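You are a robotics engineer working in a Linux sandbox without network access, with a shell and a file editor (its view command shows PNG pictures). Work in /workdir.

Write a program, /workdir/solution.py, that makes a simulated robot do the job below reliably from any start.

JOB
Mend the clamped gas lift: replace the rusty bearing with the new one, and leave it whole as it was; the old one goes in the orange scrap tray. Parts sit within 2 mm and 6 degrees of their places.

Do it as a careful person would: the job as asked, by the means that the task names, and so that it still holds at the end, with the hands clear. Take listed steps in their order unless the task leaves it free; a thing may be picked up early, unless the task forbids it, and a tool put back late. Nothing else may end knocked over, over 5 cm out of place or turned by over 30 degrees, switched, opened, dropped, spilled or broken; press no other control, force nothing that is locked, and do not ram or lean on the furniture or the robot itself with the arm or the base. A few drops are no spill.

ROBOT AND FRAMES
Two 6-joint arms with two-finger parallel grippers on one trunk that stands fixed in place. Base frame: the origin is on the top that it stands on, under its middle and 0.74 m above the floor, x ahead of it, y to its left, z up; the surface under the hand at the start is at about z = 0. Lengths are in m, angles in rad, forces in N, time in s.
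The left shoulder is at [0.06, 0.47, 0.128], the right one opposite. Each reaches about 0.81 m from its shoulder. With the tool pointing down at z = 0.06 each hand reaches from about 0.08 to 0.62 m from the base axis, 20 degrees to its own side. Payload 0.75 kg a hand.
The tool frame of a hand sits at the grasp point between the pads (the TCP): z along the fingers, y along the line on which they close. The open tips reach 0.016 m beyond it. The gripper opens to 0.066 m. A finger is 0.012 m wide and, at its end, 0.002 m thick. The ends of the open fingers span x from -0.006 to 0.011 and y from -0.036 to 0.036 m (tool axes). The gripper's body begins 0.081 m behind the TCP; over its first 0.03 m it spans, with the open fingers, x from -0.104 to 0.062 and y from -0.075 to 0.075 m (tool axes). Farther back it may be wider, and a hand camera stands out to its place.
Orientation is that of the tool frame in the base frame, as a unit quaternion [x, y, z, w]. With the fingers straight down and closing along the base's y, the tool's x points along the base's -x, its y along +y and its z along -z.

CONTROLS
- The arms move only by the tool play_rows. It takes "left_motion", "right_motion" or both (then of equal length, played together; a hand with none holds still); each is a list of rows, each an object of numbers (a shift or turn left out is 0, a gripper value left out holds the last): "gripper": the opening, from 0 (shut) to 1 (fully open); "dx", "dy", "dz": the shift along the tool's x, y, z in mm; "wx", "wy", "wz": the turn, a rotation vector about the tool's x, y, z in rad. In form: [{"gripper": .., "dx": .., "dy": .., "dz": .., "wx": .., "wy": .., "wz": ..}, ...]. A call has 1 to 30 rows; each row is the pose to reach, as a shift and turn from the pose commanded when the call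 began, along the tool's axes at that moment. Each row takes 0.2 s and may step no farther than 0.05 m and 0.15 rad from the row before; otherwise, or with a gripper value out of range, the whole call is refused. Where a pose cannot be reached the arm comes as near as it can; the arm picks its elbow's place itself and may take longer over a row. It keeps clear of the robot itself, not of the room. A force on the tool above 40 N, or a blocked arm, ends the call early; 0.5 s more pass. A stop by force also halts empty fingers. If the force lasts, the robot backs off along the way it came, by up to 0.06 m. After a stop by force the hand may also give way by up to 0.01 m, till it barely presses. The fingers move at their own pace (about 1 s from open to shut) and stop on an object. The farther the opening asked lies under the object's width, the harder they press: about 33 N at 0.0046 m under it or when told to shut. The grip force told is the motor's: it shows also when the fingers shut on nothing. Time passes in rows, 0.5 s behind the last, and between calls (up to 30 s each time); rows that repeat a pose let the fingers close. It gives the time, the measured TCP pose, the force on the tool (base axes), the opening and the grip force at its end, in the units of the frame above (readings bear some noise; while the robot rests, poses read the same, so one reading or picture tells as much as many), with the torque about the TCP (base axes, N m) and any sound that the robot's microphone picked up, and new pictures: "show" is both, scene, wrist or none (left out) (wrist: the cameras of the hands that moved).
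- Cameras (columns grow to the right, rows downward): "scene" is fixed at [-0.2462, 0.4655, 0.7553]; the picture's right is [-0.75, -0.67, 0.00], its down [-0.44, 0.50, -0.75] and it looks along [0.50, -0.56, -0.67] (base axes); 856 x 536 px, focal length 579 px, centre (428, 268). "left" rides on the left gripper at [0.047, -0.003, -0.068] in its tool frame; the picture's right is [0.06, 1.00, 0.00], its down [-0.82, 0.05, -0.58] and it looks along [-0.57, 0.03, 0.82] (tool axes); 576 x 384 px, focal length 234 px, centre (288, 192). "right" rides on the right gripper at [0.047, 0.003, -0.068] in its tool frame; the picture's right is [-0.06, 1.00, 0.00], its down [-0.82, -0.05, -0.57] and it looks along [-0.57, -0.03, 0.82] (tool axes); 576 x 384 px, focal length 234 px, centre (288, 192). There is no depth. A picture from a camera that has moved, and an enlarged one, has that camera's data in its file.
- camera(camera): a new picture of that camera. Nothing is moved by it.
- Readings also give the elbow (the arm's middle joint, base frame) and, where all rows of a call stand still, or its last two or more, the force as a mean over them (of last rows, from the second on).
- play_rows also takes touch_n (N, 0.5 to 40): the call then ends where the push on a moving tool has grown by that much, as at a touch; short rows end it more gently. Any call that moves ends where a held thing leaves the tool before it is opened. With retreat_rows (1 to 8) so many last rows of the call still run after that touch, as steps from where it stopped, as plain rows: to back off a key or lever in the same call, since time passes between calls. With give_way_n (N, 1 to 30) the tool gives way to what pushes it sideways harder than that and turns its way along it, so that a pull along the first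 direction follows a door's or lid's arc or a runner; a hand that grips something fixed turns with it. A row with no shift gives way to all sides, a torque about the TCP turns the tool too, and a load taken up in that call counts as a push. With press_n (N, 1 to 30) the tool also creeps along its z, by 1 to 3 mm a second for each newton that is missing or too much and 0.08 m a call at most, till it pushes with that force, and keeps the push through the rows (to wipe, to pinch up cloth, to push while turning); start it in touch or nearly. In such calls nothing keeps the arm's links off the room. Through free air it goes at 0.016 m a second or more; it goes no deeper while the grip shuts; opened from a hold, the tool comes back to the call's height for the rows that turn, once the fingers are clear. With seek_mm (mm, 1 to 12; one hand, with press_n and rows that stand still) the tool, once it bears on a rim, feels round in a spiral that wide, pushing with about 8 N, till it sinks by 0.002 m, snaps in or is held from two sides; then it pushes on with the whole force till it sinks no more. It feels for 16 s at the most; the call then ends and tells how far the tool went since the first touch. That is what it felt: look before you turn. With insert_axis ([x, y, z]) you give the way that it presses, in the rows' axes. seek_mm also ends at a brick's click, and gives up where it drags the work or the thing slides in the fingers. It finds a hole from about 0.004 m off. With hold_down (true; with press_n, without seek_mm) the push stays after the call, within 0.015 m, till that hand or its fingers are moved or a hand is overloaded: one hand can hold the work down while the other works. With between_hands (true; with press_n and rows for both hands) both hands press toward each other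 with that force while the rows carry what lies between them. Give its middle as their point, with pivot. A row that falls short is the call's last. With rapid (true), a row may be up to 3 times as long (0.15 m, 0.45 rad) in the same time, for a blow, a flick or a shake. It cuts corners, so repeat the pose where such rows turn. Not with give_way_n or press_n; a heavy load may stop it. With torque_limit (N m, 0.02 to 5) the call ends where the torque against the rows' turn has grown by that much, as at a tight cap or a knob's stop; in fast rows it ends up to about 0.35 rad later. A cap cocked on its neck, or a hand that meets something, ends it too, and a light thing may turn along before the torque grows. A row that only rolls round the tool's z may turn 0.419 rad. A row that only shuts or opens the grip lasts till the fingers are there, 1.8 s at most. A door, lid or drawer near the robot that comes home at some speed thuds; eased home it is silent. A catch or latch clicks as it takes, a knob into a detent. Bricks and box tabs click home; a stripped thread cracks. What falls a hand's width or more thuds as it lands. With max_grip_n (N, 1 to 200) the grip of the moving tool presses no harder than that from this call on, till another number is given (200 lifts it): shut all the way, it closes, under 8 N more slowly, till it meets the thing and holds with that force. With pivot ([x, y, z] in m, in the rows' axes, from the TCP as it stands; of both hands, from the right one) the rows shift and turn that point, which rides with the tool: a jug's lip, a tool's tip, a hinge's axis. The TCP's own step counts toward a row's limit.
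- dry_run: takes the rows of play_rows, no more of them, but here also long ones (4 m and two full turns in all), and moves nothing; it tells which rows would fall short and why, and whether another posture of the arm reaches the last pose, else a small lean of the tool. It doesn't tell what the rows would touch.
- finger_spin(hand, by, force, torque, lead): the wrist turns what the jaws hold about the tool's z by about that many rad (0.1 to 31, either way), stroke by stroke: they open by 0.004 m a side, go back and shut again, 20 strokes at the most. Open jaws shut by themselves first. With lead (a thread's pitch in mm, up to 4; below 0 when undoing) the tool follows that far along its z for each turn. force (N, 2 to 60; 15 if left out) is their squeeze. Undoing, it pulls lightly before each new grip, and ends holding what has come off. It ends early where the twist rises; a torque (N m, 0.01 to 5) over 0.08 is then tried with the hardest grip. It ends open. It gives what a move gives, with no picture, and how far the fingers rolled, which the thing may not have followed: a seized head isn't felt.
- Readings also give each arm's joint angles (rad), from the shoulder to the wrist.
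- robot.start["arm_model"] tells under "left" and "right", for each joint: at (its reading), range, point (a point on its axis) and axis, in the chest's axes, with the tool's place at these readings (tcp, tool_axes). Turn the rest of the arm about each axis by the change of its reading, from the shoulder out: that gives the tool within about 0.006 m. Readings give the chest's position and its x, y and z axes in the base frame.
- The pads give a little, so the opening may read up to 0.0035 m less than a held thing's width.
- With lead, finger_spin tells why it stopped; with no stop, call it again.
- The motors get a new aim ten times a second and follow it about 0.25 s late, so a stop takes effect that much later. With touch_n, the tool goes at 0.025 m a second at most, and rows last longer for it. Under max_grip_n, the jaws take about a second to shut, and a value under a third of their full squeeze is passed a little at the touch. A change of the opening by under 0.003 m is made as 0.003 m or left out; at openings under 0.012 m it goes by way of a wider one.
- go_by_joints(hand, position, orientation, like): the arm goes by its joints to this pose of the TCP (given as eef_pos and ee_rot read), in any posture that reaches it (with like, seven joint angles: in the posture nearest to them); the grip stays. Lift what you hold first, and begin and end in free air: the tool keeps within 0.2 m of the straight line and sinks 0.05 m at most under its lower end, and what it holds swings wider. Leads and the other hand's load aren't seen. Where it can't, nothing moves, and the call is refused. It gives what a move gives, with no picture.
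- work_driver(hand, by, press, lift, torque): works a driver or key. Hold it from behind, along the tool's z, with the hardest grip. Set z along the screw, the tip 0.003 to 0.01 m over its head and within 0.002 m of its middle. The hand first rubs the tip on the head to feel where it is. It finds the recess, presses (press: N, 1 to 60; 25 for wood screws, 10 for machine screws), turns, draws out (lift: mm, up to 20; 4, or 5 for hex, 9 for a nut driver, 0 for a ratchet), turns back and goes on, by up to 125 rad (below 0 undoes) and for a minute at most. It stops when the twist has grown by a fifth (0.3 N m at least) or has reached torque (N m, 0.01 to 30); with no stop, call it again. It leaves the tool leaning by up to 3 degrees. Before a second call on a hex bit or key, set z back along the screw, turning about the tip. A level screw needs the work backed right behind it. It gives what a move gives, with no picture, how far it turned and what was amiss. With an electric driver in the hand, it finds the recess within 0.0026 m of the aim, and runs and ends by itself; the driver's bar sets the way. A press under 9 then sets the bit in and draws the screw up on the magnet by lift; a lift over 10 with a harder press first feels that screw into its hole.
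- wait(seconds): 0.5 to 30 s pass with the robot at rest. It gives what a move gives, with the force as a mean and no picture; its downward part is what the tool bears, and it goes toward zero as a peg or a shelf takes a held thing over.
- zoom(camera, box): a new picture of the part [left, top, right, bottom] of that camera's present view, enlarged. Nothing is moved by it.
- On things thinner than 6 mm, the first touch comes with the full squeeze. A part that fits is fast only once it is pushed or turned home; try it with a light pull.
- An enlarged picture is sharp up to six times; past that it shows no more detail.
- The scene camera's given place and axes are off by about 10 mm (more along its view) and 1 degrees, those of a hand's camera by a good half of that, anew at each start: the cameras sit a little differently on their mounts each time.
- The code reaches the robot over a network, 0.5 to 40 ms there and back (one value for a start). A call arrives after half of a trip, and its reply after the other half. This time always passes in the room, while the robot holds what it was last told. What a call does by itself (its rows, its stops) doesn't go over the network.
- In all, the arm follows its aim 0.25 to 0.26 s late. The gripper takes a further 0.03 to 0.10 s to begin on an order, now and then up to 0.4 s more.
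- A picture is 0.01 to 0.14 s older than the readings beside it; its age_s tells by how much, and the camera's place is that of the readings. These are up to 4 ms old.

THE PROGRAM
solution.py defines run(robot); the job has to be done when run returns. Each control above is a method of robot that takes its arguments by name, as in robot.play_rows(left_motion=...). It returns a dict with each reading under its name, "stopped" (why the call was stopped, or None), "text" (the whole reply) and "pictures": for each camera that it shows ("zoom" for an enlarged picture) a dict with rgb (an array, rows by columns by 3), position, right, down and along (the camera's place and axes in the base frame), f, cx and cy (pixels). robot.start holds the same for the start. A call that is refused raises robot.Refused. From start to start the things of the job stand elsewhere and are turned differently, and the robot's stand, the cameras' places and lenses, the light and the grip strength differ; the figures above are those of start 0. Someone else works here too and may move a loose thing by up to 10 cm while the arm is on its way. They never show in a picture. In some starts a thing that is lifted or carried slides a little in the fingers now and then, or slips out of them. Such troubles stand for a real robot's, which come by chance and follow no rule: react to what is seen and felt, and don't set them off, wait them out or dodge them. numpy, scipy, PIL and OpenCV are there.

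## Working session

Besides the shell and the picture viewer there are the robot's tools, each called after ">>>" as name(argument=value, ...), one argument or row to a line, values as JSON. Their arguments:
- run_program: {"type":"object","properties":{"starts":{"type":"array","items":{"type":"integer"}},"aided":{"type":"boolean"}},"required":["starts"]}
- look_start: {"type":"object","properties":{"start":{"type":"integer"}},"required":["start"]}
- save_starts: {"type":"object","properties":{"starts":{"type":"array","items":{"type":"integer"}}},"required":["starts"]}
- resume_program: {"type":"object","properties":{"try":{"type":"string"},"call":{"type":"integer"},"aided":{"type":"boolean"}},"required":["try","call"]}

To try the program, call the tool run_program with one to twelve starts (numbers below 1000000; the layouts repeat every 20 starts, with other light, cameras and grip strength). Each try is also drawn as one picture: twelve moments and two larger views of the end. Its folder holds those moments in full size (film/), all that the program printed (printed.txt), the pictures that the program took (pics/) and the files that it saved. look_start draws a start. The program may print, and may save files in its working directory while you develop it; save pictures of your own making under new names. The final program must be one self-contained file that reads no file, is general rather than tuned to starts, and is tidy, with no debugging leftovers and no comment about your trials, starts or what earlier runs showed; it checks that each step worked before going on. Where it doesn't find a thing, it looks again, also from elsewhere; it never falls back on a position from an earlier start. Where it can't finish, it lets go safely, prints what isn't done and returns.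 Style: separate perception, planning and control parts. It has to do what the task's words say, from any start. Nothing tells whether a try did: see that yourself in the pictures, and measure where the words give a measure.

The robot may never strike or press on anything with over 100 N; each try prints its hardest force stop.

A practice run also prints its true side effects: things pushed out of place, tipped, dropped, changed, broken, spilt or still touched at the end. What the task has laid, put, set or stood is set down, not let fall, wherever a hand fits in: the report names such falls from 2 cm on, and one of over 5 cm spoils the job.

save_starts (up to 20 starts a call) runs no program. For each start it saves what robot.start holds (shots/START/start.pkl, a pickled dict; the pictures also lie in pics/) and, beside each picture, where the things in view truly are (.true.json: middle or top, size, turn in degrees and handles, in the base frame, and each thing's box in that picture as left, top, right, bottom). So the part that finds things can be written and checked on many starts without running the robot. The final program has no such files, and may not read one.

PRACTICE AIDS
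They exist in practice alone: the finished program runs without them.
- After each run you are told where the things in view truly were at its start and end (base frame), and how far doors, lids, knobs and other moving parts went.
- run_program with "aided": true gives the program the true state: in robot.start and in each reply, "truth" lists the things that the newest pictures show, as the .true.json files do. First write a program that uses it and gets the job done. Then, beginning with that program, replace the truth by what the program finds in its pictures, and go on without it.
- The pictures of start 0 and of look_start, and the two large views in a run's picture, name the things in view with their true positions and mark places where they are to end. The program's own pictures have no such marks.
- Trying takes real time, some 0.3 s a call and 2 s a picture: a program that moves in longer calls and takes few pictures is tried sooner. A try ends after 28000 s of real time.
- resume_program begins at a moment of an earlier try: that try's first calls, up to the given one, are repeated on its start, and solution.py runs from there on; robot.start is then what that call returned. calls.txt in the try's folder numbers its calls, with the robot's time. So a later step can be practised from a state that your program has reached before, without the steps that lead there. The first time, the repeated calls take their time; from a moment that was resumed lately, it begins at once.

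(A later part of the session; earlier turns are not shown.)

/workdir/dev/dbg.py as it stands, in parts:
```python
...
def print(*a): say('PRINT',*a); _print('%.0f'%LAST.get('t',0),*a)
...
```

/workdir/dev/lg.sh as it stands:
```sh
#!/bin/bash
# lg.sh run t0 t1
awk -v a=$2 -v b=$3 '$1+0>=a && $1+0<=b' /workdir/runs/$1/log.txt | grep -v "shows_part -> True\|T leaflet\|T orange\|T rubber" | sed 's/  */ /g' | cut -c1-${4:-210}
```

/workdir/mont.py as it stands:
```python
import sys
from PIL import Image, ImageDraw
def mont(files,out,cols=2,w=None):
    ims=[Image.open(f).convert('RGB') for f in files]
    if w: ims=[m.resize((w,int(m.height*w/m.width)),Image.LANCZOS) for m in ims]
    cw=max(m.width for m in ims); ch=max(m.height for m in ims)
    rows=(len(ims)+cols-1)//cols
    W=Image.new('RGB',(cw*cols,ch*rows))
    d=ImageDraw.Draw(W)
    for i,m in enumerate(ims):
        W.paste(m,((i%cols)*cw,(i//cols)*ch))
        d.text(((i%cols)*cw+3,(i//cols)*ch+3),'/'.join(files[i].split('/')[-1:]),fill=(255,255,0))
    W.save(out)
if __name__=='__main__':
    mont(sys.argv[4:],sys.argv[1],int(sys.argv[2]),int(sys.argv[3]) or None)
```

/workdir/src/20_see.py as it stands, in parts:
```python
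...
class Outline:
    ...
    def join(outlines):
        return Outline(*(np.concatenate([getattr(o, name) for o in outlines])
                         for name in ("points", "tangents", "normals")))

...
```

>>> run_program(
  starts=[0,1,2,3,5,7,8,9,11,14,15,19],
  aided=true,
)

```text
start 0: the program ran to its end; ended at 77 s after 60 calls; force stops 0; side effects: none; picture: runs/022_start0/film.png
truly, at the start (base frame, m): new bearing middle [0.23, -0.131, 0.01], turned -106.0 degrees; outer tube middle [0.25, 0.05, 0.133], turned -90.0 degrees; brass washer middle [0.25, 0.05, 0.196], turned -90.0 degrees; retaining cap middle [0.25, 0.05, 0.207], turned -90.0 degrees; orange scrap tray top [0.119, 0.151, 0.004], turned -100.0 degrees; leaflet middle [0.475, -0.024, 0.133], turned -74.0 degrees; orange scrap tray middle [0.119, 0.151, 0.014], turned -100.0 degrees
truly, at the end (base frame, m): new bearing middle [0.23, -0.131, 0.01], turned -106.0 degrees; outer tube middle [0.25, 0.05, 0.133], turned -90.0 degrees; brass washer middle [0.25, 0.05, 0.196], turned -90.0 degrees; retaining cap middle [0.25, 0.05, 0.207], turned -90.0 degrees; orange scrap tray top [0.119, 0.151, 0.004], turned -100.0 degrees; leaflet middle [0.475, -0.024, 0.133], turned -74.0 degrees; orange scrap tray middle [0.119, 0.151, 0.014], turned -100.0 degrees
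77 EXC   12), part is BRASS and self.seated(part))
  File "solution.py", line 1291, in w
    try: r=fn(*a,**k)
           ~~^^^^^^^^
  File "solution.py", line 1089, in grasp
    raise Mishap("the fingers missed it")
<run_path>.Mishap: the fingers missed it

77 END cpu 5

start 1: the program ran to its end; ended at 235 s after 175 calls; force stops 0; side effects: gl worn was dropped, not set down; picture: runs/022_start1/film.png
truly, at the start (base frame, m): new bearing middle [0.284, -0.262, 0.01], turned -87.0 degrees; outer tube middle [0.3, -0.1, 0.133], turned -90.0 degrees; brass washer middle [0.3, -0.1, 0.196], turned -90.0 degrees; retaining cap middle [0.3, -0.1, 0.207], turned -90.0 degrees; orange scrap tray top [0.225, 0.099, 0.004], turned -59.0 degrees; leaflet middle [0.552, -0.043, 0.133], turned -72.0 degrees
truly, at the end (base frame, m): rubber bumper middle [0.3, -0.1, 0.135], turned -90.0 degrees; thrust washer middle [0.3, -0.1, 0.171], turned -76.0 degrees; new bearing middle [0.284, -0.262, 0.01], turned -89.0 degrees; thrust washer middle [0.27, -0.286, 0.008], turned 124.0 degrees; cushion ring middle [0.486, -0.227, 0.004], turned -82.0 degrees; outer tube middle [0.227, -0.123, 0.061], turned -87.0 degrees; brass washer middle [0.364, -0.418, 0.002], turned -133.0 degrees; retaining cap middle [0.258, -0.24, 0.015], turned -135.0 degrees; rusty bearing middle [0.205, -0.23, 0.004], turned -58.0 degrees; orange scrap tray top [0.225, 0.099, 0.004], turned -59.0 degrees; orange scrap tray middle [0.225, 0.099, 0.014], turned -59.0 degrees; leaflet middle [0.552, -0.043, 0.133], turned -72.0 degrees
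80 retai moved [-12.  14.] to [ 259. -240.   15.] tilt 90
117 brass moved [ 4. 21.] to [ 364. -418.    2.] tilt 0
150 outer moved [4. 5.] to [ 227. -123.   61.] tilt 0
178 cushi moved [177.  75.] to [ 486. -227.    4.] tilt 0
207 thrus moved [ -2. -31.] to [ 270. -286.    8.] tilt 180
234 rusty moved [-18. -12.] to [ 205. -230.    4.] tilt 180
235 END cpu 8

start 2: the program ran to its end; ended at 265 s after 186 calls; force stops 0; side effects: gl worn was dropped, not set down; picture: runs/022_start2/film.png
truly, at the start (base frame, m): new bearing middle [0.205, -0.21, 0.022], turned -90.0 degrees; outer tube middle [0.25, -0.05, 0.133], turned -90.0 degrees; brass washer middle [0.25, -0.05, 0.196], turned -90.0 degrees; retaining cap middle [0.25, -0.05, 0.207], turned -90.0 degrees; orange scrap tray top [0.203, 0.181, 0.004], turned -62.0 degrees; orange scrap tray middle [0.203, 0.181, 0.014], turned -62.0 degrees
truly, at the end (base frame, m): rubber bumper middle [0.25, -0.05, 0.135], turned -90.0 degrees; thrust washer middle [0.25, -0.05, 0.171], turned -95.0 degrees; new bearing middle [0.205, -0.21, 0.022], turned -90.0 degrees; outer tube middle [0.131, -0.097, 0.061], turned -81.0 degrees; brass washer middle [0.347, -0.374, 0.002], turned -180.0 degrees; rusty bearing middle [0.255, -0.238, 0.01], turned -110.0 degrees; orange scrap tray top [0.203, 0.181, 0.004], turned -62.0 degrees; leaflet middle [0.477, -0.002, 0.133], turned -98.0 degrees; orange scrap tray middle [0.203, 0.181, 0.014], turned -62.0 degrees
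88 retai moved [   3. -210.] to [ 350. -596.    8.] tilt 0
125 brass moved [  9. -15.] to [ 347. -374.    2.] tilt 180
160 outer moved [0. 2.] to [131. -97.  61.] tilt 0
191 cushi moved [-294.   -6.] to [-111. -203.    4.] tilt 0
230 thrus moved [6. 2.] to [ 420. -467.    2.] tilt 0
264 rusty moved [0. 4.] to [ 255. -238.   10.] tilt 0
265 END cpu 8

start 3: the program ran to its end; ended at 266 s after 183 calls; force stops 0; side effects: gl tube on the floor; gl worn was dropped, not set down; picture: runs/022_start3/film.png
truly, at the start (base frame, m): new bearing middle [0.287, -0.206, 0.015], turned -99.0 degrees; outer tube middle [0.3, 0.0, 0.133], turned -90.0 degrees; brass washer middle [0.3, 0.0, 0.196], turned -90.0 degrees; retaining cap middle [0.3, 0.0, 0.207], turned -90.0 degrees; orange scrap tray top [0.316, 0.17, 0.004], turned -65.0 degrees; orange scrap tray middle [0.316, 0.17, 0.014], turned -65.0 degrees
truly, at the end (base frame, m): rubber bumper middle [0.3, 0.0, 0.135], turned -90.0 degrees; thrust washer middle [0.3, 0.0, 0.171], turned -88.0 degrees; new bearing middle [0.287, -0.206, 0.015], turned -99.0 degrees; thrust washer middle [0.352, -0.411, 0.002], turned -62.0 degrees; outer tube middle [0.311, -0.875, -0.679], turned -79.0 degrees; brass washer middle [0.353, -0.384, 0.002], turned -141.0 degrees; retaining cap middle [0.316, -0.422, 0.009], turned -44.0 degrees; rusty bearing middle [0.345, -0.358, 0.004], turned -136.0 degrees; orange scrap tray top [0.316, 0.17, 0.004], turned -65.0 degrees; orange scrap tray middle [0.316, 0.17, 0.014], turned -65.0 degrees; leaflet middle [0.562, -0.053, 0.133], turned -91.0 degrees
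81 retai moved [ 110. -196.] to [ 327. -412.    9.] tilt 90
118 brass moved [5. 3.] to [ 354. -386.    2.] tilt 0
158 outer moved [ 110. -740.] to [ 355. -754. -535.] tilt 64
201 cushi moved [ 25. -22.] to [ 411. -492.    4.] tilt 180
232 thrus moved [  6. -24.] to [ 352. -411.    2.] tilt 0
264 rusty moved [6. 3.] to [ 345. -358.    4.] tilt 0
266 END cpu 8

start 5: the program ran to its end; ended at 255 s after 182 calls; force stops 0; side effects: gl worn was dropped, not set down; picture: runs/022_start5/film.png
truly, at the start (base frame, m): new bearing middle [0.29, -0.227, 0.01], turned -79.0 degrees; outer tube middle [0.3, -0.05, 0.133], turned -90.0 degrees; brass washer middle [0.3, -0.05, 0.196], turned -90.0 degrees; retaining cap middle [0.3, -0.05, 0.207], turned -90.0 degrees; orange scrap tray top [0.198, 0.138, 0.004], turned -59.0 degrees; leaflet middle [0.522, -0.037, 0.133], turned -73.0 degrees
truly, at the end (base frame, m): rubber bumper middle [0.3, -0.05, 0.135], turned -90.0 degrees; thrust washer middle [0.3, -0.05, 0.171], turned -95.0 degrees; new bearing middle [0.29, -0.227, 0.01], turned -79.0 degrees; thrust washer middle [0.367, -0.455, 0.005], turned -164.0 degrees; cushion ring middle [0.414, -0.471, 0.004], turned -154.0 degrees; outer tube middle [0.078, -0.034, 0.025], turned 140.0 degrees; brass washer middle [0.363, -0.47, 0.002], turned -153.0 degrees; rusty bearing middle [0.364, -0.448, 0.008], turned 176.0 degrees; orange scrap tray top [0.198, 0.138, 0.004], turned -59.0 degrees
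81 retai moved [260.  82.] to [ 574. -225.   11.] tilt 180
120 brass moved [ 3. -0.] to [ 364. -470.    2.] tilt 0
156 outer moved [-10.  -2.] to [260. -63. 246.] tilt 14
186 cushi moved [ 4. -1.] to [ 414. -471.    4.] tilt 0
221 thrus moved [  8. -12.] to [ 367. -455.    5.] tilt 13
254 rusty moved [ 4. -6.] to [ 364. -448.    8.] tilt 167
255 END cpu 8

start 7: the program ran to its end; ended at 228 s after 173 calls; force stops 0; side effects: gl worn was dropped, not set down; picture: runs/022_start7/film.png
truly, at the start (base frame, m): new bearing middle [0.229, -0.306, 0.01], turned -103.0 degrees; outer tube middle [0.25, -0.1, 0.133], turned -90.0 degrees; brass washer middle [0.25, -0.1, 0.196], turned -90.0 degrees; retaining cap middle [0.25, -0.1, 0.207], turned -90.0 degrees; orange scrap tray top [0.203, 0.033, 0.004], turned -97.0 degrees
truly, at the end (base frame, m): rubber bumper middle [0.25, -0.1, 0.135], turned -90.0 degrees; thrust washer middle [0.25, -0.1, 0.171], turned -94.0 degrees; new bearing middle [0.229, -0.306, 0.01], turned -103.0 degrees; thrust washer middle [0.227, -0.205, 0.002], turned -104.0 degrees; cushion ring middle [0.359, -0.401, 0.012], turned -146.0 degrees; outer tube middle [0.134, -0.147, 0.061], turned -82.0 degrees; brass washer middle [0.292, -0.255, 0.002], turned -109.0 degrees; retaining cap middle [0.311, -0.299, 0.008], turned -140.0 degrees; rusty bearing middle [0.292, -0.274, 0.006], turned -121.0 degrees; orange scrap tray top [0.203, 0.033, 0.004], turned -97.0 degrees; leaflet middle [0.444, 0.041, 0.133], turned -103.0 degrees; orange scrap tray middle [0.203, 0.033, 0.014], turned -97.0 degrees
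79 retai moved [3. 1.] to [ 311. -299.    8.] tilt 0
110 brass moved [20.  1.] to [ 292. -256.    2.] tilt 0
142 outer moved [3. 2.] to [ 134. -147.   61.] tilt 0
168 cushi moved [4. 9.] to [ 359. -401.   12.] tilt 90
197 thrus moved [ 2. 12.] to [ 227. -205.    2.] tilt 0
226 rusty moved [2. 2.] to [ 292. -274.    6.] tilt 11
228 END cpu 8

start 8: the program ran to its end; ended at 248 s after 180 calls; force stops 0; side effects: gl worn was dropped, not set down; picture: runs/022_start8/film.png
truly, at the start (base frame, m): new bearing middle [0.228, -0.312, 0.01], turned -87.0 degrees; outer tube middle [0.25, -0.1, 0.133], turned -90.0 degrees; brass washer middle [0.25, -0.1, 0.196], turned -90.0 degrees; retaining cap middle [0.25, -0.1, 0.207], turned -90.0 degrees; orange scrap tray top [0.279, 0.156, 0.004], turned -102.0 degrees; leaflet middle [0.5, -0.134, 0.133], turned -81.0 degrees
truly, at the end (base frame, m): rubber bumper middle [0.25, -0.1, 0.135], turned -90.0 degrees; thrust washer middle [0.25, -0.1, 0.171], turned -92.0 degrees; new bearing middle [0.228, -0.312, 0.01], turned -87.0 degrees; thrust washer middle [0.469, -0.464, 0.002], turned -173.0 degrees; cushion ring middle [0.417, -0.466, 0.004], turned -146.0 degrees; outer tube middle [0.11, -0.088, 0.025], turned -77.0 degrees; brass washer middle [0.315, -0.267, 0.002], turned -102.0 degrees; retaining cap middle [0.344, -0.358, 0.008], turned -148.0 degrees; rusty bearing middle [0.344, -0.358, 0.02], turned -139.0 degrees; orange scrap tray top [0.279, 0.156, 0.004], turned -102.0 degrees; leaflet middle [0.5, -0.134, 0.133], turned -81.0 degrees; orange scrap tray middle [0.279, 0.156, 0.014], turned -102.0 degrees
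87 retai moved [4. 4.] to [ 344. -358.    8.] tilt 0
122 brass moved [32.  1.] to [ 315. -267.    2.] tilt 0
154 outer moved [-112.   17.] to [110. -88.  25.] tilt 90
184 cushi moved [7. 4.] to [ 419. -466.    4.] tilt 0
215 thrus moved [30.  6.] to [ 469. -464.    2.] tilt 0
246 rusty moved [3. 3.] to [ 344. -358.   20.] tilt 0
248 END cpu 8

start 9: the program ran to its end; ended at 256 s after 194 calls; force stops 0; side effects: gl worn was dropped, not set down; picture: runs/022_start9/film.png
truly, at the start (base frame, m): new bearing middle [0.207, -0.285, 0.01], turned -85.0 degrees; outer tube middle [0.25, -0.1, 0.133], turned -90.0 degrees; brass washer middle [0.25, -0.1, 0.196], turned -90.0 degrees; retaining cap middle [0.25, -0.1, 0.207], turned -90.0 degrees; orange scrap tray top [0.202, 0.073, 0.004], turned -118.0 degrees; leaflet middle [0.427, -0.147, 0.133], turned -88.0 degrees
truly, at the end (base frame, m): rubber bumper middle [0.25, -0.1, 0.135], turned -90.0 degrees; thrust washer middle [0.25, -0.1, 0.171], turned -92.0 degrees; new bearing middle [0.207, -0.285, 0.01], turned -85.0 degrees; thrust washer middle [0.352, -0.376, 0.002], turned -121.0 degrees; cushion ring middle [0.198, -0.206, 0.004], turned -63.0 degrees; outer tube middle [0.151, -0.13, 0.061], turned -80.0 degrees; brass washer middle [0.294, -0.276, 0.002], turned -112.0 degrees; retaining cap middle [0.365, -0.463, 0.008], turned 150.0 degrees; rusty bearing middle [0.246, -0.436, 0.004], turned 115.0 degrees; orange scrap tray top [0.202, 0.073, 0.004], turned -118.0 degrees; leaflet middle [0.427, -0.147, 0.133], turned -88.0 degrees
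89 retai moved [  6. -24.] to [ 365. -463.    8.] tilt 180
129 brass moved [3. 5.] to [ 294. -276.    2.] tilt 0
164 outer moved [-3.  5.] to [ 151. -130.   61.] tilt 0
195 cushi moved [-2. -4.] to [ 198. -206.    4.] tilt 0
225 thrus moved [5. 6.] to [ 352. -376.    2.] tilt 0
254 rusty moved [-93. -81.] to [ 246. -436.    4.] tilt 180
256 END cpu 8

start 11: the program ran to its end; ended at 237 s after 177 calls; force stops 0; side effects: gl worn was dropped, not set down; picture: runs/022_start11/film.png
truly, at the start (base frame, m): new bearing middle [0.284, -0.3, 0.01], turned -84.0 degrees; outer tube middle [0.3, -0.1, 0.133], turned -90.0 degrees; brass washer middle [0.3, -0.1, 0.196], turned -90.0 degrees; retaining cap middle [0.3, -0.1, 0.207], turned -90.0 degrees; orange scrap tray top [0.158, 0.138, 0.004], turned -105.0 degrees; leaflet middle [0.546, -0.022, 0.133], turned -90.0 degrees
truly, at the end (base frame, m): rubber bumper middle [0.3, -0.1, 0.135], turned -90.0 degrees; thrust washer middle [0.3, -0.1, 0.171], turned -92.0 degrees; thrust washer middle [0.224, -0.213, 0.002], turned -76.0 degrees; cushion ring middle [0.367, -0.38, 0.004], turned -164.0 degrees; outer tube middle [0.002, -0.164, 0.025], turned 98.0 degrees; brass washer middle [0.42, -0.467, 0.002], turned -141.0 degrees; retaining cap middle [0.343, -0.352, 0.008], turned -132.0 degrees; rusty bearing middle [0.392, -0.468, 0.004], turned -163.0 degrees; orange scrap tray top [0.158, 0.138, 0.004], turned -105.0 degrees
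81 retai moved [4. 5.] to [ 341. -349.    8.] tilt 0
116 brass moved [6. 4.] to [ 420. -467.    2.] tilt 0
147 outer moved [-249.  -46.] to [   2. -164.   25.] tilt 90
180 cushi moved [ 28. -25.] to [ 367. -380.    4.] tilt 180
208 thrus moved [-2.  6.] to [ 224. -213.    2.] tilt 0
236 rusty moved [5. 2.] to [ 392. -468.    4.] tilt 0
237 END cpu 8

start 14: the program ran to its end; ended at 197 s after 147 calls; force stops 0; side effects: none; picture: runs/022_start14/film.png
truly, at the start (base frame, m): new bearing middle [0.189, -0.174, 0.01], turned -79.0 degrees; outer tube middle [0.2, 0.0, 0.133], turned -90.0 degrees; brass washer middle [0.2, 0.0, 0.196], turned -90.0 degrees; retaining cap middle [0.2, 0.0, 0.207], turned -90.0 degrees; orange scrap tray top [0.226, 0.132, 0.004], turned -103.0 degrees
truly, at the end (base frame, m): rubber bumper middle [0.2, 0.0, 0.135], turned -90.0 degrees; thrust washer middle [0.2, 0.0, 0.171], turned -90.0 degrees; new bearing middle [0.189, -0.174, 0.01], turned -79.0 degrees; thrust washer middle [0.35, -0.379, 0.002], turned -161.0 degrees; cushion ring middle [0.35, -0.379, 0.007], turned -161.0 degrees; outer tube middle [0.133, -0.038, 0.061], turned -82.0 degrees; retaining cap middle [0.201, -0.1, 0.009], turned 48.0 degrees; rusty bearing middle [0.2, 0.0, 0.176], turned -90.0 degrees; orange scrap tray top [0.226, 0.132, 0.004], turned -103.0 degrees; orange scrap tray middle [0.226, 0.132, 0.014], turned -103.0 degrees; leaflet middle [0.476, 0.052, 0.133], turned -96.0 degrees
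93 retai moved [49. 56.] to [ 201. -100.    9.] tilt 90
128 brass moved [3. 3.] to [ 363. -468.    2.] tilt 0
161 outer moved [ 4. -0.] to [133. -38.  61.] tilt 0
189 cushi moved [3. 3.] to [ 350. -379.    7.] tilt 0
197 EXC drop_cushion_0 + self.stack[part] * UP, axes)
  File "solution.py", line 1291, in w
    try: r=fn(*a,**k)
           ~~^^^^^^^^
  File "solution.py", line 1024, in hover
    raise Mishap("it isn't where it should be")
<run_path>.Mishap: it isn't where it should be

197 END cpu 7

start 15: the program ran to its end; ended at 190 s after 135 calls; force stops 0; side effects: gl tube on the floor; picture: runs/022_start15/film.png
truly, at the start (base frame, m): new bearing middle [0.255, -0.26, 0.022], turned -90.0 degrees; outer tube middle [0.3, -0.1, 0.133], turned -90.0 degrees; brass washer middle [0.3, -0.1, 0.196], turned -90.0 degrees; retaining cap middle [0.3, -0.1, 0.207], turned -90.0 degrees; orange scrap tray top [0.213, 0.058, 0.004], turned -79.0 degrees; leaflet middle [0.523, -0.142, 0.133], turned -108.0 degrees
truly, at the end (base frame, m): rubber bumper middle [0.3, -0.1, 0.135], turned -90.0 degrees; thrust washer middle [0.3, -0.1, 0.171], turned -89.0 degrees; new bearing middle [0.255, -0.26, 0.022], turned -90.0 degrees; thrust washer middle [0.3, -0.1, 0.181], turned -91.0 degrees; cushion ring middle [0.551, -0.553, 0.004], turned -91.0 degrees; brass washer middle [0.229, -0.21, 0.002], turned 144.0 degrees; retaining cap middle [0.391, -0.47, 0.008], turned -147.0 degrees; orange scrap tray top [0.213, 0.058, 0.004], turned -79.0 degrees; leaflet middle [0.523, -0.142, 0.133], turned -108.0 degrees
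84 retai moved [ 3. -2.] to [ 391. -470.    8.] tilt 0
117 brass moved [-0. 10.] to [ 229. -210.    2.] tilt 180
150 outer moved [-554.  -87.] to [-296. -216. -715.] tilt 90
190 EXC drop_outer_90 "solution.py", line 775, in follow
    self.play(poses[first:first + 30], opening)
    ~~~~~~~~~^^^^^^^^^^^^^^^^^^^^^^^^^^^^^^^^^^
  File "solution.py", line 743, in play
    raise Mishap(trouble)
<run_path>.Mishap: it has slipped out of the fingers

190 END cpu 7

start 19: the program ran to its end; ended at 254 s after 182 calls; force stops 0; side effects: gl clip on the floor; gl worn was dropped, not set down; picture: runs/022_start19/film.png
truly, at the start (base frame, m): new bearing middle [0.285, -0.207, 0.01], turned -99.0 degrees; outer tube middle [0.3, 0.0, 0.133], turned -90.0 degrees; brass washer middle [0.3, 0.0, 0.196], turned -90.0 degrees; retaining cap middle [0.3, 0.0, 0.207], turned -90.0 degrees; orange scrap tray top [0.302, 0.194, 0.004], turned -64.0 degrees; orange scrap tray middle [0.302, 0.194, 0.014], turned -64.0 degrees; leaflet middle [0.576, 0.034, 0.133], turned -96.0 degrees
truly, at the end (base frame, m): rubber bumper middle [0.3, 0.0, 0.135], turned -90.0 degrees; thrust washer middle [0.3, 0.0, 0.171], turned -83.0 degrees; new bearing middle [0.285, -0.207, 0.01], turned -99.0 degrees; thrust washer middle [0.214, -0.176, 0.002], turned -95.0 degrees; cushion ring middle [0.206, -0.231, 0.004], turned -174.0 degrees; outer tube middle [0.167, 0.066, 0.025], turned -159.0 degrees; brass washer middle [0.362, -0.44, 0.002], turned -144.0 degrees; rusty bearing middle [0.225, -0.215, 0.007], turned 87.0 degrees; orange scrap tray top [0.302, 0.194, 0.004], turned -64.0 degrees; orange scrap tray middle [0.302, 0.194, 0.014], turned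 -64.0 degrees
83 retai moved [-731. -712.] to [ -423. -1014.  -731.] tilt 90
134 brass moved [2. 0.] to [ 362. -440.    2.] tilt 0
168 outer moved [-37. 103.] to [167.  66.  25.] tilt 90
199 cushi moved [-40.   5.] to [ 207. -230.    4.] tilt 0
226 thrus moved [3. 3.] to [ 214. -176.    2.] tilt 0
253 rusty moved [-24.  20.] to [ 225. -215.    7.] tilt 164
254 END cpu 8
```

```bash
cd /workdir; dev/lg.sh 022_start0 0 80 260 | grep -v " T \|pic \|find_patch" | tail -32; echo; dev/lg.sh 022_start14 166 186 300| grep -v "pic "; echo; dev/lg.sh 022_start15 155 191 300 | grep -v "pic \|File\|~~"
```

```text
 59.5 #48 GRASP right retaining cap [254.7 41. 229.9] az89 False
 71.0 #56 sink True [[0.4 -0.4 0.3 F1] [-0.3 -0.3 0.3 F2] [-0.1 0.1 1.9 F-1] [0.2 -0.3 1.2 F0] [0.3 -0.7 1.3 F3] [1.3 0.0 2.3 F-3] [0.4 -0.2 -0.2 F4] [0.2 0.1 2.1 F-0]] off [-0.2 -0.1 -2.1] at [254.4 39.9 218.8] F [0.4, 3.1, -0.5]
 72.2 #57 settle 1 [[0.2 0.1 0.1] [-0.1 -0.0 0.6 F-0]] bias [ 0.7 -1. 0.2]
 73.9 #58 grip 0.0 25.7 at [254.8 39.9 218.2]
 76.8 #60 Traceback (most recent call last):
 File "solution.py", line 1344, in run
 try: _run(Spy(robot))
 ~~~~^^^^^^^^^^^^
 File "solution.py", line 1354, in _run
 job.take_off(arm,part)
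 ~~~~~~~~~~~~^^^^^^^^^^
 File "solution.py", line 1291, in w
 try: r=fn(*a,**k)
 ~~^^^^^^^^
 File "solution.py", line 1101, in take_off
 goal = self.grasp(arm, part, top, axes, max(part.squeeze, 12), part is BRASS and self.seated(part))
 File "solution.py", line 1291, in w
 try: r=fn(*a,**k)
 ~~^^^^^^^^
 File "solution.py", line 1089, in grasp
 raise Mishap("the fingers missed it")
<run_path>.Mishap: the fingers missed it

 76.8 #60 PRINT EXC 12), part is BRASS and self.seated(part))
 File "solution.py", line 1291, in w
 try: r=fn(*a,**k)
 ~~^^^^^^^^
 File "solution.py", line 1089, in grasp
 raise Mishap("the fingers missed it")
<run_path>.Mishap: the fingers missed it

 76.8 #60 PRINT END cpu 5

 172.7 #131 sink True [[0.2 0.3 2.0 F-3] [-0.4 -0.7 0.4 F-1] [-0.1 -0.3 -0.9 F1] [-0.0 0.8 1.4 F-3] [-0.3 0.3 -0.8 F-2]] off [ 0.3 -0.3 0.8] at [198.3 -1.5 192.2] F [-1.6, -3.3, -2.1]
 175.0 #133 settle 2 [[-0.3 0.3 -2.8] [0.6 -0.3 -1.1 F-2] [-0.4 -0.6 -0.1 F-2]] bias [-0.4 0.3 0.5]
 177.1 #134 T thrust washer [0.2, 0.0, 0.171] tilt 2
 177.1 #134 T thrust washer [0.2, 0.0, 0.181] tilt 2
 177.1 #134 T cushion ring [0.2, 0.0, 0.187] tilt 2
 177.1 #134 T rusty bearing [0.2, 0.0, 0.176] tilt 2
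 177.1 #134 grip 22.5 9.8 at [198. -0.8 189.5]
 177.1 #134 grasp -> [197.9 -1.2 189.4]
 179.9 #135 T thrust washer [0.199, 0.0, 0.216] tilt 2
 179.9 #135 T cushion ring [0.199, 0.001, 0.221] tilt 2
 179.9 #136 T thrust washer [0.2, 0.0, 0.171] tilt 2
 179.9 #136 find_round [197. -0.3 229. ] 0.009 0.005 -> <[196.9 0.4 228.9] tilt 0.0 sh 0.69>
 179.9 #136 shows_part -> True
 179.9 #136 check_grip right -> [ 3.4 0.1 -3.7]
 184.6 #137 T thrust washer [0.35, -0.379, 0.242] tilt 2
 184.6 #137 T cushion ring [0.35, -0.379, 0.247] tilt 2

 155.9 #116 TAKE_OFF right cushion ring
 162.4 #117 HOVER right cushion ring [ 304.3 -112.5 183.8] az76
 163.9 #118 settle 1 [[-0.3 1.1 -51.5] [0.1 1.7 -1.0 F-3]] bias [0.2 1.5 1. ]
 163.9 #119 find_round [ 304.3 -112.5 183.8] 0.008 0.010 -> <[ 304. -111.9 183.7] tilt 0.0 sh 0.95>
 163.9 #119 shows_part -> True
 163.9 #119 hover -> <[ 304. -111.9 183.7] tilt 0.0 sh 0.95>
 163.9 #119 GRASP right cushion ring [ 304. -111.9 183.7] az76 False
 173.1 #125 sink True [[-0.3 -0.3 0.7 F1] [-0.3 -0.1 0.5 F0] [-0.5 -0.3 -1.6 F-0] [0.8 -0.9 1.7 F-3] [0.2 -1.2 -0.9 F2] [-0.6 -0.8 -1.5 F0]] off [0.6 0.8 1.5] at [ 304.4 -112. 182.2] F [-0.9, 1.6, 0.1]
 178.9 #130 settle 5 [[-0.6 -0.8 -3.5] [0.0 -0.6 -1.4 F-1] [-0.5 0.8 1.4 F1] [1.1 -0.2 0.4 F1] [-0.7 0.5 -1.0 F-1] [-0.6 0.3 -0.8 F-2]] bias [ 0.1 -0. 0.4]
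 180.9 #131 T cushion ring [0.3, -0.1, 0.187] tilt 1
 180.9 #131 grip 22.5 10.1 at [ 303.6 -111.9 179.7]
 180.9 #131 grasp -> [ 303.8 -112.8 178.7]
 183.6 #132 T cushion ring [0.3, -0.1, 0.222] tilt 1
 183.6 #133 find_round [ 304.6 -113.1 219.5] 0.009 0.005 -> <[ 304.3 -112.9 218.4] tilt 0.0 sh 0.74>
 183.6 #133 shows_part -> True
 183.6 #133 check_grip right -> [ 2.1 -0. -3.1]
 189.0 #134 !! play_rows {'stopped': 'stopped in row 20 (right hand): the held thing left the tool; the commanded pose is now the measured one', 'heard': 'thud'}
 189.0 #134 T cushion ring [0.551, -0.553, 0.004] tilt 180
 189.8 #135 Traceback (most recent call last):
 189.8 #135 PRINT EXC drop_outer_90 "solution.py", line 775, in follow
 189.8 #135 PRINT END cpu 7
```

```bash
cd /workdir; ls runs/022_start14/*cushion*png runs/022_start0/0*png | tr '\n' ' '; grep -v " T \|pic " runs/022_start0/log.txt | sed 's/  */ /g' | cut -c1-170 | sed -n 1,70p
```

```text
runs/022_start0/001_wake.png runs/022_start0/002_wake.png runs/022_start0/003_measure_lift.png runs/022_start0/004_measure_lift.png runs/022_start0/005_measure_lift.png runs/022_start0/006_measure_lift.png runs/022_start0/007_measure_lift.png runs/022_start0/008_measure_lift.png runs/022_start0/009_measure_lift.png runs/022_start0/010_survey.png runs/022_start0/011_survey.png runs/022_start0/012_survey.png runs/022_start0/013_wake.png runs/022_start0/014_wake.png runs/022_start0/015_measure_board.png runs/022_start0/016_level_on_board.png runs/022_start0/017_level_on_board.png runs/022_start0/018_survey.png runs/022_start0/019_survey.png runs/022_start0/020_survey.png runs/022_start0/021_measure_lift.png runs/022_start0/022_measure_lift.png runs/022_start0/023_measure_lift.png runs/022_start0/024_measure_lift.png runs/022_start0/025_survey.png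 runs/022_start0/026_hover_retaining.png runs/022_start14/039_hover_cushion.png runs/022_start14/040_take_off_cushion.png runs/022_start14/041_drop_cushion_0.png runs/022_start14/042_drop_cushion_0.png  0.0 #0 SURVEY 
 0.0 #0 WAKE left
 4.8 #4 find_fingers -> <[355.6 471.6 146.6] tilt 149.9 sh 1.00>
 4.8 #4 SPOT left
 4.8 #4 find_lift -> <[240. 63. 207.] tilt 0.0 sh 0.83>
 4.8 #4 spot -> <[240. 63. 207.] tilt 0.0 sh 0.83>
 4.8 #4 MEASURE_LIFT left [240. 63. 207.]
 10.6 #6 find_patch -> <[247.6 49. 215. ] tilt 0.0 sh 0.63>
 12.2 #8 find_patch -> <[247.6 52.1 215. ] tilt 0.0 sh 0.96>
 12.2 #9 find_round [247.6 52.1 215. ] 0.005 0.015 -> <[247.6 52.4 221.5] tilt 0.0 sh 1.00>
 12.2 #10 find_rectangle -> <[238.8 39.3 17. ] tilt 5.8 sh 0.64>
 12.2 #10 level [0. 0. 0.] -> [ 3.653 -2.446 0. ]
 14.1 #12 find_patch -> <[251.2 55.4 221.5] tilt 0.0 sh 0.91>
 14.1 #13 find_round [251.2 55.4 221.5] 0.005 0.015 -> <[251.1 55.3 222.1] tilt 0.0 sh 1.00>
 14.1 #14 find_rectangle -> <[252.4 54.2 23.5] tilt 0.7 sh 0.52>
 14.1 #14 level [ 3.627 -2.357 0. ] -> [ 3.94 -1.979 0. ]
 20.3 #19 WAKE right
 28.6 #24 find_fingers -> <[ 356.7 -473. 125.9] tilt 150.1 sh 1.00>
 28.6 #24 MEASURE_BOARD 
 28.6 #24 SPOT right
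 28.6 #24 find_patch -> <[ 221.7 -146.4 6. ] tilt 0.0 sh 0.87>
 28.6 #24 spot -> <[ 221.7 -146.4 6. ] tilt 0.0 sh 0.87>
 34.0 #26 find_patch -> <[ 219.6 -177.3 6. ] tilt 0.0 sh 0.88>
 34.0 #27 stance right [ 219.6 -177.3 86. ] 0.066 -> az81
 35.7 #28 LEVEL_ON_BOARD az81
 38.1 #30 find_rectangle -> <[ 226.8 -171.5 -0.6] tilt 3.5 sh 1.00>
 38.1 #30 level [0. 0. 0.] -> [ 1.234 -3.234 0. ]
 39.5 #32 find_rectangle -> <[ 231.8 -168.8 1.1] tilt 0.3 sh 1.00>
 39.5 #32 level [ 1.153 -3.265 0. ] -> [ 1.259 -2.944 0. ]
 39.5 #32 level_on_board -> True
 51.6 #38 MEASURE_LIFT right [250.7 55.6 214.1]
 54.5 #40 find_patch -> <[254.4 36.5 222.1] tilt 0.0 sh 0.83>
 55.9 #42 find_patch -> <[254.9 40.2 222.1] tilt 0.0 sh 0.70>
 55.9 #43 find_round [254.9 40.2 222.1] 0.005 0.015 -> <[254.8 40.1 232.2] tilt 0.0 sh 1.00>
 55.9 #44 find_rectangle -> <[254. 38.7 0.6] tilt 1.0 sh 0.70>
 55.9 #44 level [ 1.973 -2.332 0. ] -> [ 2.341 -2.514 0. ]
 55.9 #45 TAKE_OFF right retaining cap
 58.3 #46 HOVER right retaining cap [254.9 40.4 232.2] az89
 59.5 #47 settle 1 [[0.0 -0.7 -4.0] [-0.4 -0.5 -0.2 F5]] bias [-0.1 -0.2 -0.1]
 59.5 #48 find_round [254.9 40.4 232.2] 0.008 0.010 -> <[254.7 41. 229.9] tilt 0.0 sh 1.00>
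 59.5 #48 shows_part -> True
 59.5 #48 hover -> <[254.7 41. 229.9] tilt 0.0 sh 1.00>
 59.5 #48 GRASP right retaining cap [254.7 41. 229.9] az89 False
 71.0 #56 sink True [[0.4 -0.4 0.3 F1] [-0.3 -0.3 0.3 F2] [-0.1 0.1 1.9 F-1] [0.2 -0.3 1.2 F0] [0.3 -0.7 1.3 F3] [1.3 0.0 2.3 F-3] [0.4 -0.2 -0.2 F4] [0.2 0.1 2.1 F-0]] o
 72.2 #57 settle 1 [[0.2 0.1 0.1] [-0.1 -0.0 0.6 F-0]] bias [ 0.7 -1. 0.2]
 73.9 #58 grip 0.0 25.7 at [254.8 39.9 218.2]
 76.8 #60 Traceback (most recent call last):
 File "solution.py", line 1344, in run
 try: _run(Spy(robot))
 ~~~~^^^^^^^^^^^^
 File "solution.py", line 1354, in _run
 job.take_off(arm,part)
 ~~~~~~~~~~~~^^^^^^^^^^
 File "solution.py", line 1291, in w
 try: r=fn(*a,**k)
 ~~^^^^^^^^
 File "solution.py", line 1101, in take_off
 goal = self.grasp(arm, part, top, axes, max(part.squeeze, 12), part is BRASS and self.seated(part))
 File "solution.py", line 1291, in w
 try: r=fn(*a,**k)
 ~~^^^^^^^^
 File "solution.py", line 1089, in grasp
 raise Mishap("the fingers missed it")
<run_path>.Mishap: the fingers missed it

 76.8 #60 PRINT EXC 12), part is BRASS and self.seated(part))
 File "solution.py", line 1291, in w
 try: r=fn(*a,**k)
 ~~^^^^^^^^
 File "solution.py", line 1089, in grasp
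```

```bash
cd /workdir; python3 mont.py m.png 4 400 runs/022_start14/039*png runs/022_start14/040*png runs/022_start14/042*png runs/022_start0/002*png runs/022_start0/014*png runs/022_start0/023*png runs/022_start0/026*png runs/022_start0/025*png; grep -h "find_fingers" runs/022*/log.txt runs/021*/log.txt | sed 's/  */ /g' | awk '{printf "%s %s %s %s| ", $5,$6,$7,$NF} NR%4==0{print ""}'
```

```text
<[355.6 471.6 146.6] 1.00>| <[ 356.7 -473. 1.00>| <[358.6 470.3 134.1] 1.00>| <[ 363.6 -465.6 0.94>| 
<[353.5 471.2 134.5] 1.00>| <[ 356.6 -473.5 1.00>| <[354.1 473.5 137.2] 1.00>| <[ 352.6 -475.1 1.00>| 
<[360. 474.3 130.1] 1.00>| <[ 360.4 -463.9 1.00>| <[363.9 474. 136.7] 1.00>| <[ 363.2 -471.2 1.00>| 
<[351.6 476.6 120.6] 0.98>| <[ 354.2 -471.6 1.00>| <[358.2 469.7 138.2] 1.00>| <[ 361.4 -467.9 1.00>| 
<[354.3 469.7 136. 1.00>| <[ 355.7 -468.6 1.00>| <[361.9 471.7 127.8] 1.00>| <[ 357.3 -472.8 1.00>| 
<[356.1 471.5 142.3] 1.00>| <[ 362. -469.7 1.00>| <[365.4 468.5 154.4] 0.98>| <[ 359.8 -477.3 1.00>| 
<[356.7 471.6 134.6] 1.00>| <[ 361.6 -464.9 0.95>| <[351.4 476.6 134.9] 1.00>| <[ 363.2 -471.2 1.00>| 
<[351.9 472.9 133. 1.00>| <[ 357.8 -473.2 1.00>| <[352. 475.1 136. 1.00>| <[ 353.2 -475.3 1.00>| 
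<[359.5 474.5 130.7] 1.00>| <[ 362.1 -463.8 1.00>| <[350.9 476.3 118.3] 0.98>| <[ 353.2 -470.8 1.00>| 
<[354.2 466.4 136.1] 1.00>| <[ 360.9 -472.5 1.00>| <[352.5 470.6 134. 1.00>| <[ 355.3 -466.1 1.00>| 
<[358.7 476.5 135.2] 1.00>| <[ 357. -475.1 1.00>| <[360.3 472.4 127.8] 1.00>| <[ 357. -472.5 1.00>| 
<[351.9 472.1 139.9] 1.00>| <[ 363.1 -472.1 1.00>| <[359.5 469.8 154. 0.97>| <[ 361.9 -478. 1.00>| 
```

View /workdir/m.png

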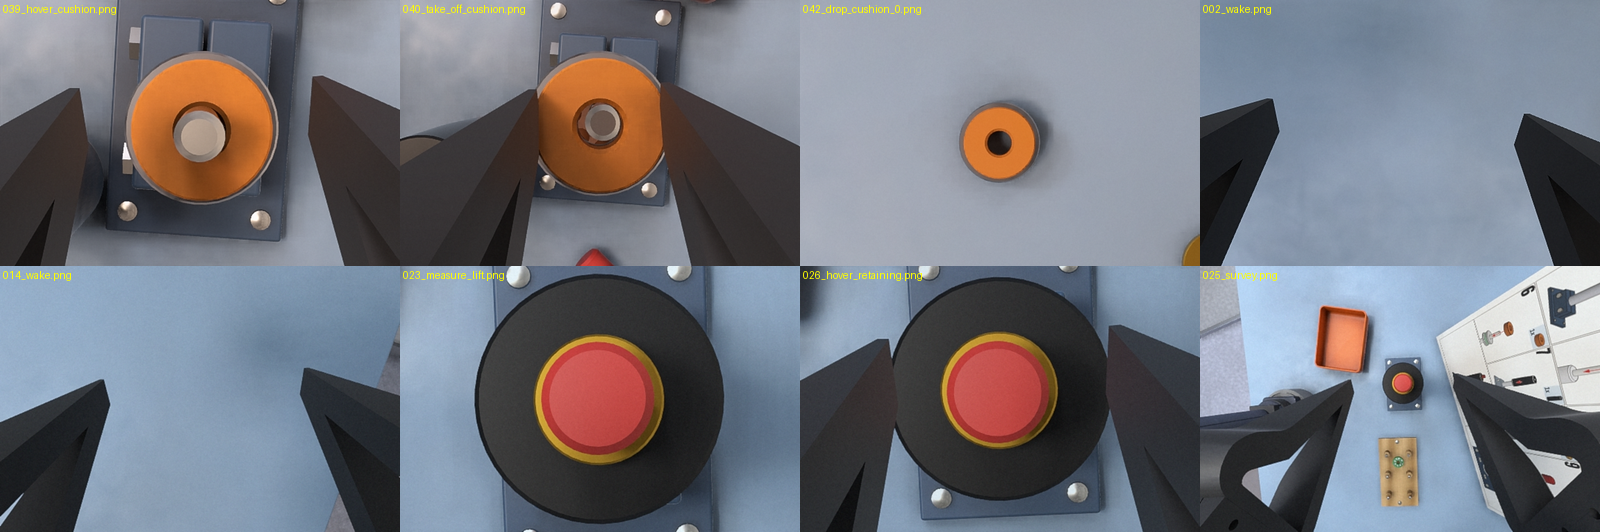

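```bash
cd /workdir; cat > solution.py <<'E'
import numpy as np
from scipy.spatial.transform import Rotation as R
def run(robot):
    A=R.from_quat(robot.start['right_ee_rot']).as_matrix()
    def up(mm,n,**k):
        d=A.T@[0,0,mm]
        return robot.play_rows(right_motion=[dict(dx=d[0]*i/n,dy=d[1]*i/n,dz=d[2]*i/n) for i in range(1,n+1)],**k)
    def T():
        r=robot.camera(camera='right')
        return [(t['name'][:3],round(t['centre'][2]*1e3)) for t in r['truth'] if t['name'][:3] in('cus','thr','rus') and 'centre' in t]
    for f in (12,12,5,8,33,12,20,5,12):
        r=robot.play_rows(right_motion=[dict(gripper=0)]*4,max_grip_n=f); w=r['right_grip_width']; z=r['right_eef_pos'][2]
        r=up(14,4); a=T(); robot.wait(seconds=2); b=T(); up(-17,4); r=up(3,2)
        robot.play_rows(right_motion=[dict(gripper=.52)]*2)
        print(f,w,z,a,b==a,r['stopped'])
E
```

```text
(no output)
```

>>> resume_program(
  try="022_start14",
  call=133,
  aided=true,
)

```text
start 14: the program ran to its end; ended at 271 s after 72 calls; force stops 0; side effects: none; picture: runs/023_start14/film.png
truly, at the start (base frame, m): new bearing middle [0.189, -0.174, 0.01], turned -79.0 degrees; outer tube middle [0.2, 0.0, 0.133], turned -90.0 degrees; brass washer middle [0.2, 0.0, 0.196], turned -90.0 degrees; retaining cap middle [0.2, 0.0, 0.207], turned -90.0 degrees; orange scrap tray top [0.226, 0.132, 0.004], turned -103.0 degrees
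truly, at the end (base frame, m): rubber bumper middle [0.2, 0.0, 0.135], turned -90.0 degrees; thrust washer middle [0.2, 0.0, 0.171], turned -91.0 degrees; new bearing middle [0.189, -0.174, 0.01], turned -79.0 degrees; thrust washer middle [0.2, 0.0, 0.181], turned -106.0 degrees; cushion ring middle [0.2, 0.0, 0.187], turned -100.0 degrees; outer tube middle [0.133, -0.038, 0.061], turned -82.0 degrees; retaining cap middle [0.201, -0.1, 0.009], turned 48.0 degrees; orange scrap tray top [0.226, 0.132, 0.004], turned -103.0 degrees; orange scrap tray middle [0.226, 0.132, 0.014], turned -103.0 degrees; leaflet middle [0.476, 0.052, 0.133], turned -96.0 degrees
12 0.0225 0.2061 [('thr', 191), ('cus', 197)] False None
12 0.0225 0.208 [('thr', 181), ('cus', 195)] False None
5 0.0227 0.2069 [('thr', 181), ('cus', 195)] False None
8 0.0225 0.2083 [('thr', 181), ('cus', 187)] True None
33 0.0217 0.208 [('thr', 181), ('cus', 187)] True None
12 0.0145 0.2092 [('thr', 181), ('cus', 187)] True None
20 0.0225 0.203 [('thr', 186), ('cus', 192)] False None
5 0.0235 0.2017 [('thr', 181), ('cus', 194)] True None
12 0.026 0.2 [('thr', 189), ('cus', 195)] False None
```

```bash
cd /workdir; cat > solution.py <<'E'
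import numpy as np
from scipy.spatial.transform import Rotation as R
def run(robot):
    A=R.from_quat(robot.start['right_ee_rot']).as_matrix(); P=np.array(robot.start['right_eef_pos'])
    def go(d,n,**k):
        d=A.T@d
        return robot.play_rows(right_motion=[dict(dx=d[0]*i/n,dy=d[1]*i/n,dz=d[2]*i/n) for i in range(1,n+1)],**k)
    def T():
        r=robot.camera(camera='right')
        return sorted((t['name'][:1],round(t['centre'][2]*1e3)) for t in r['truth'] if t['name'][:3] in('cus','thr') and 'centre' in t and t['centre'][2]>.175)
    r=robot.start
    for f in (5,7,9,12,33):
      out=[]
      for dz in (0,-1,-2,-3,-1):
        for _ in range(8):
            e=(P-r['right_eef_pos'])*1e3+[0,0,dz]
            if np.abs(e).max()<.7: break
            r=go(e*.8,3)
        r=robot.play_rows(right_motion=[dict(gripper=0)]*4,max_grip_n=f); w=r['right_grip_width']; z=r['right_eef_pos'][2]
        r=go(np.array([0,0,18]),5); a=T(); r=go(np.array([0,0,-14 if not r['stopped'] else 0]),4)
        r=robot.play_rows(right_motion=[dict(gripper=.52)]*2)
        out.append('%.1f w%.1f %s'%((z-P[2])*1e3,w*1e3,''.join('%s%d'%x for x in a)))
      print(f,' | '.join(out))
E
```

```text
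(no output)
```

>>> resume_program(
  try="022_start14",
  call=133,
  aided=true,
)

```text
start 14: the program ran to its end; ended at 452 s after 232 calls; force stops 0; side effects: none; picture: runs/024_start14/film.png
truly, at the start (base frame, m): new bearing middle [0.189, -0.174, 0.01], turned -79.0 degrees; outer tube middle [0.2, 0.0, 0.133], turned -90.0 degrees; brass washer middle [0.2, 0.0, 0.196], turned -90.0 degrees; retaining cap middle [0.2, 0.0, 0.207], turned -90.0 degrees; orange scrap tray top [0.226, 0.132, 0.004], turned -103.0 degrees
truly, at the end (base frame, m): rubber bumper middle [0.2, 0.0, 0.135], turned -90.0 degrees; thrust washer middle [0.2, 0.0, 0.171], turned -92.0 degrees; new bearing middle [0.189, -0.174, 0.01], turned -79.0 degrees; thrust washer middle [0.2, 0.0, 0.181], turned -99.0 degrees; cushion ring middle [0.2, 0.0, 0.187], turned -105.0 degrees; outer tube middle [0.133, -0.038, 0.061], turned -82.0 degrees; retaining cap middle [0.201, -0.1, 0.009], turned 48.0 degrees; rusty bearing middle [0.2, 0.0, 0.176], turned -91.0 degrees; orange scrap tray top [0.226, 0.132, 0.004], turned -103.0 degrees; orange scrap tray middle [0.226, 0.132, 0.014], turned -103.0 degrees; leaflet middle [0.476, 0.052, 0.133], turned -96.0 degrees
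5 0.0 w22.7 c198t181 | 1.5 w22.5 c199t181 | -5.0 w26.2 c194t181 | -3.2 w24.3 c197t181 | 1.4 w22.5 c201t181
7 4.2 w8.0 c187t181 | -0.5 w22.7 c198t191 | -2.1 w22.7 c195t181 | -5.7 w26.2 c187t181 | -3.3 w22.7 c196t191
9 -0.7 w22.7 c198t192 | -1.1 w22.7 c194t181 | -3.2 w23.0 c197t181 | -3.4 w22.7 c198t181 | -2.7 w22.7 c197t181
12 -1.7 w22.7 c198t181 | 2.4 w22.2 c198t193 | -4.0 w22.7 c196t181 | -0.3 w22.7 c199t181 | -1.6 w22.7 c196t181
33 -0.2 w22.0 c196t190 | -2.1 w22.2 c193t186 | -1.7 w22.2 c203t181 | -3.3 w22.2 c195t181 | 1.0 w21.7 c198t181
```

```bash
cd /workdir; L=$(for f in runs/022_start*/*drop_*png; do t=${f##*_}; t=${t%.png}; if [ $t -gt 10 ] && [ $t -lt 170 ] || [[ $f == *retaining_180* ]]; then echo $f; fi; done); echo "$L" | awk 'NR%2==0' | tr '\n' ' '; python3 mont.py m.png 5 330 $(echo "$L" | awk 'NR%2==0')
```

```text
runs/022_start1/029_drop_retaining_90.png runs/022_start11/038_drop_outer_90.png runs/022_start14/030_drop_retaining_90.png runs/022_start15/038_drop_outer_90.png runs/022_start19/029_drop_retaining_90.png runs/022_start19/037_drop_outer_90.png runs/022_start19/049_drop_rusty_164.png runs/022_start3/029_drop_retaining_90.png runs/022_start3/037_drop_outer_64.png runs/022_start5/029_drop_retaining_180.png runs/022_start5/037_drop_outer_14.png runs/022_start5/045_drop_thrust_13.png runs/022_start5/049_drop_rusty_167.png runs/022_start7/040_drop_cushion_90.png runs/022_start7/048_drop_rusty_11.png runs/022_start8/037_drop_outer_90.png runs/022_start9/029_drop_retaining_180.png 
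```

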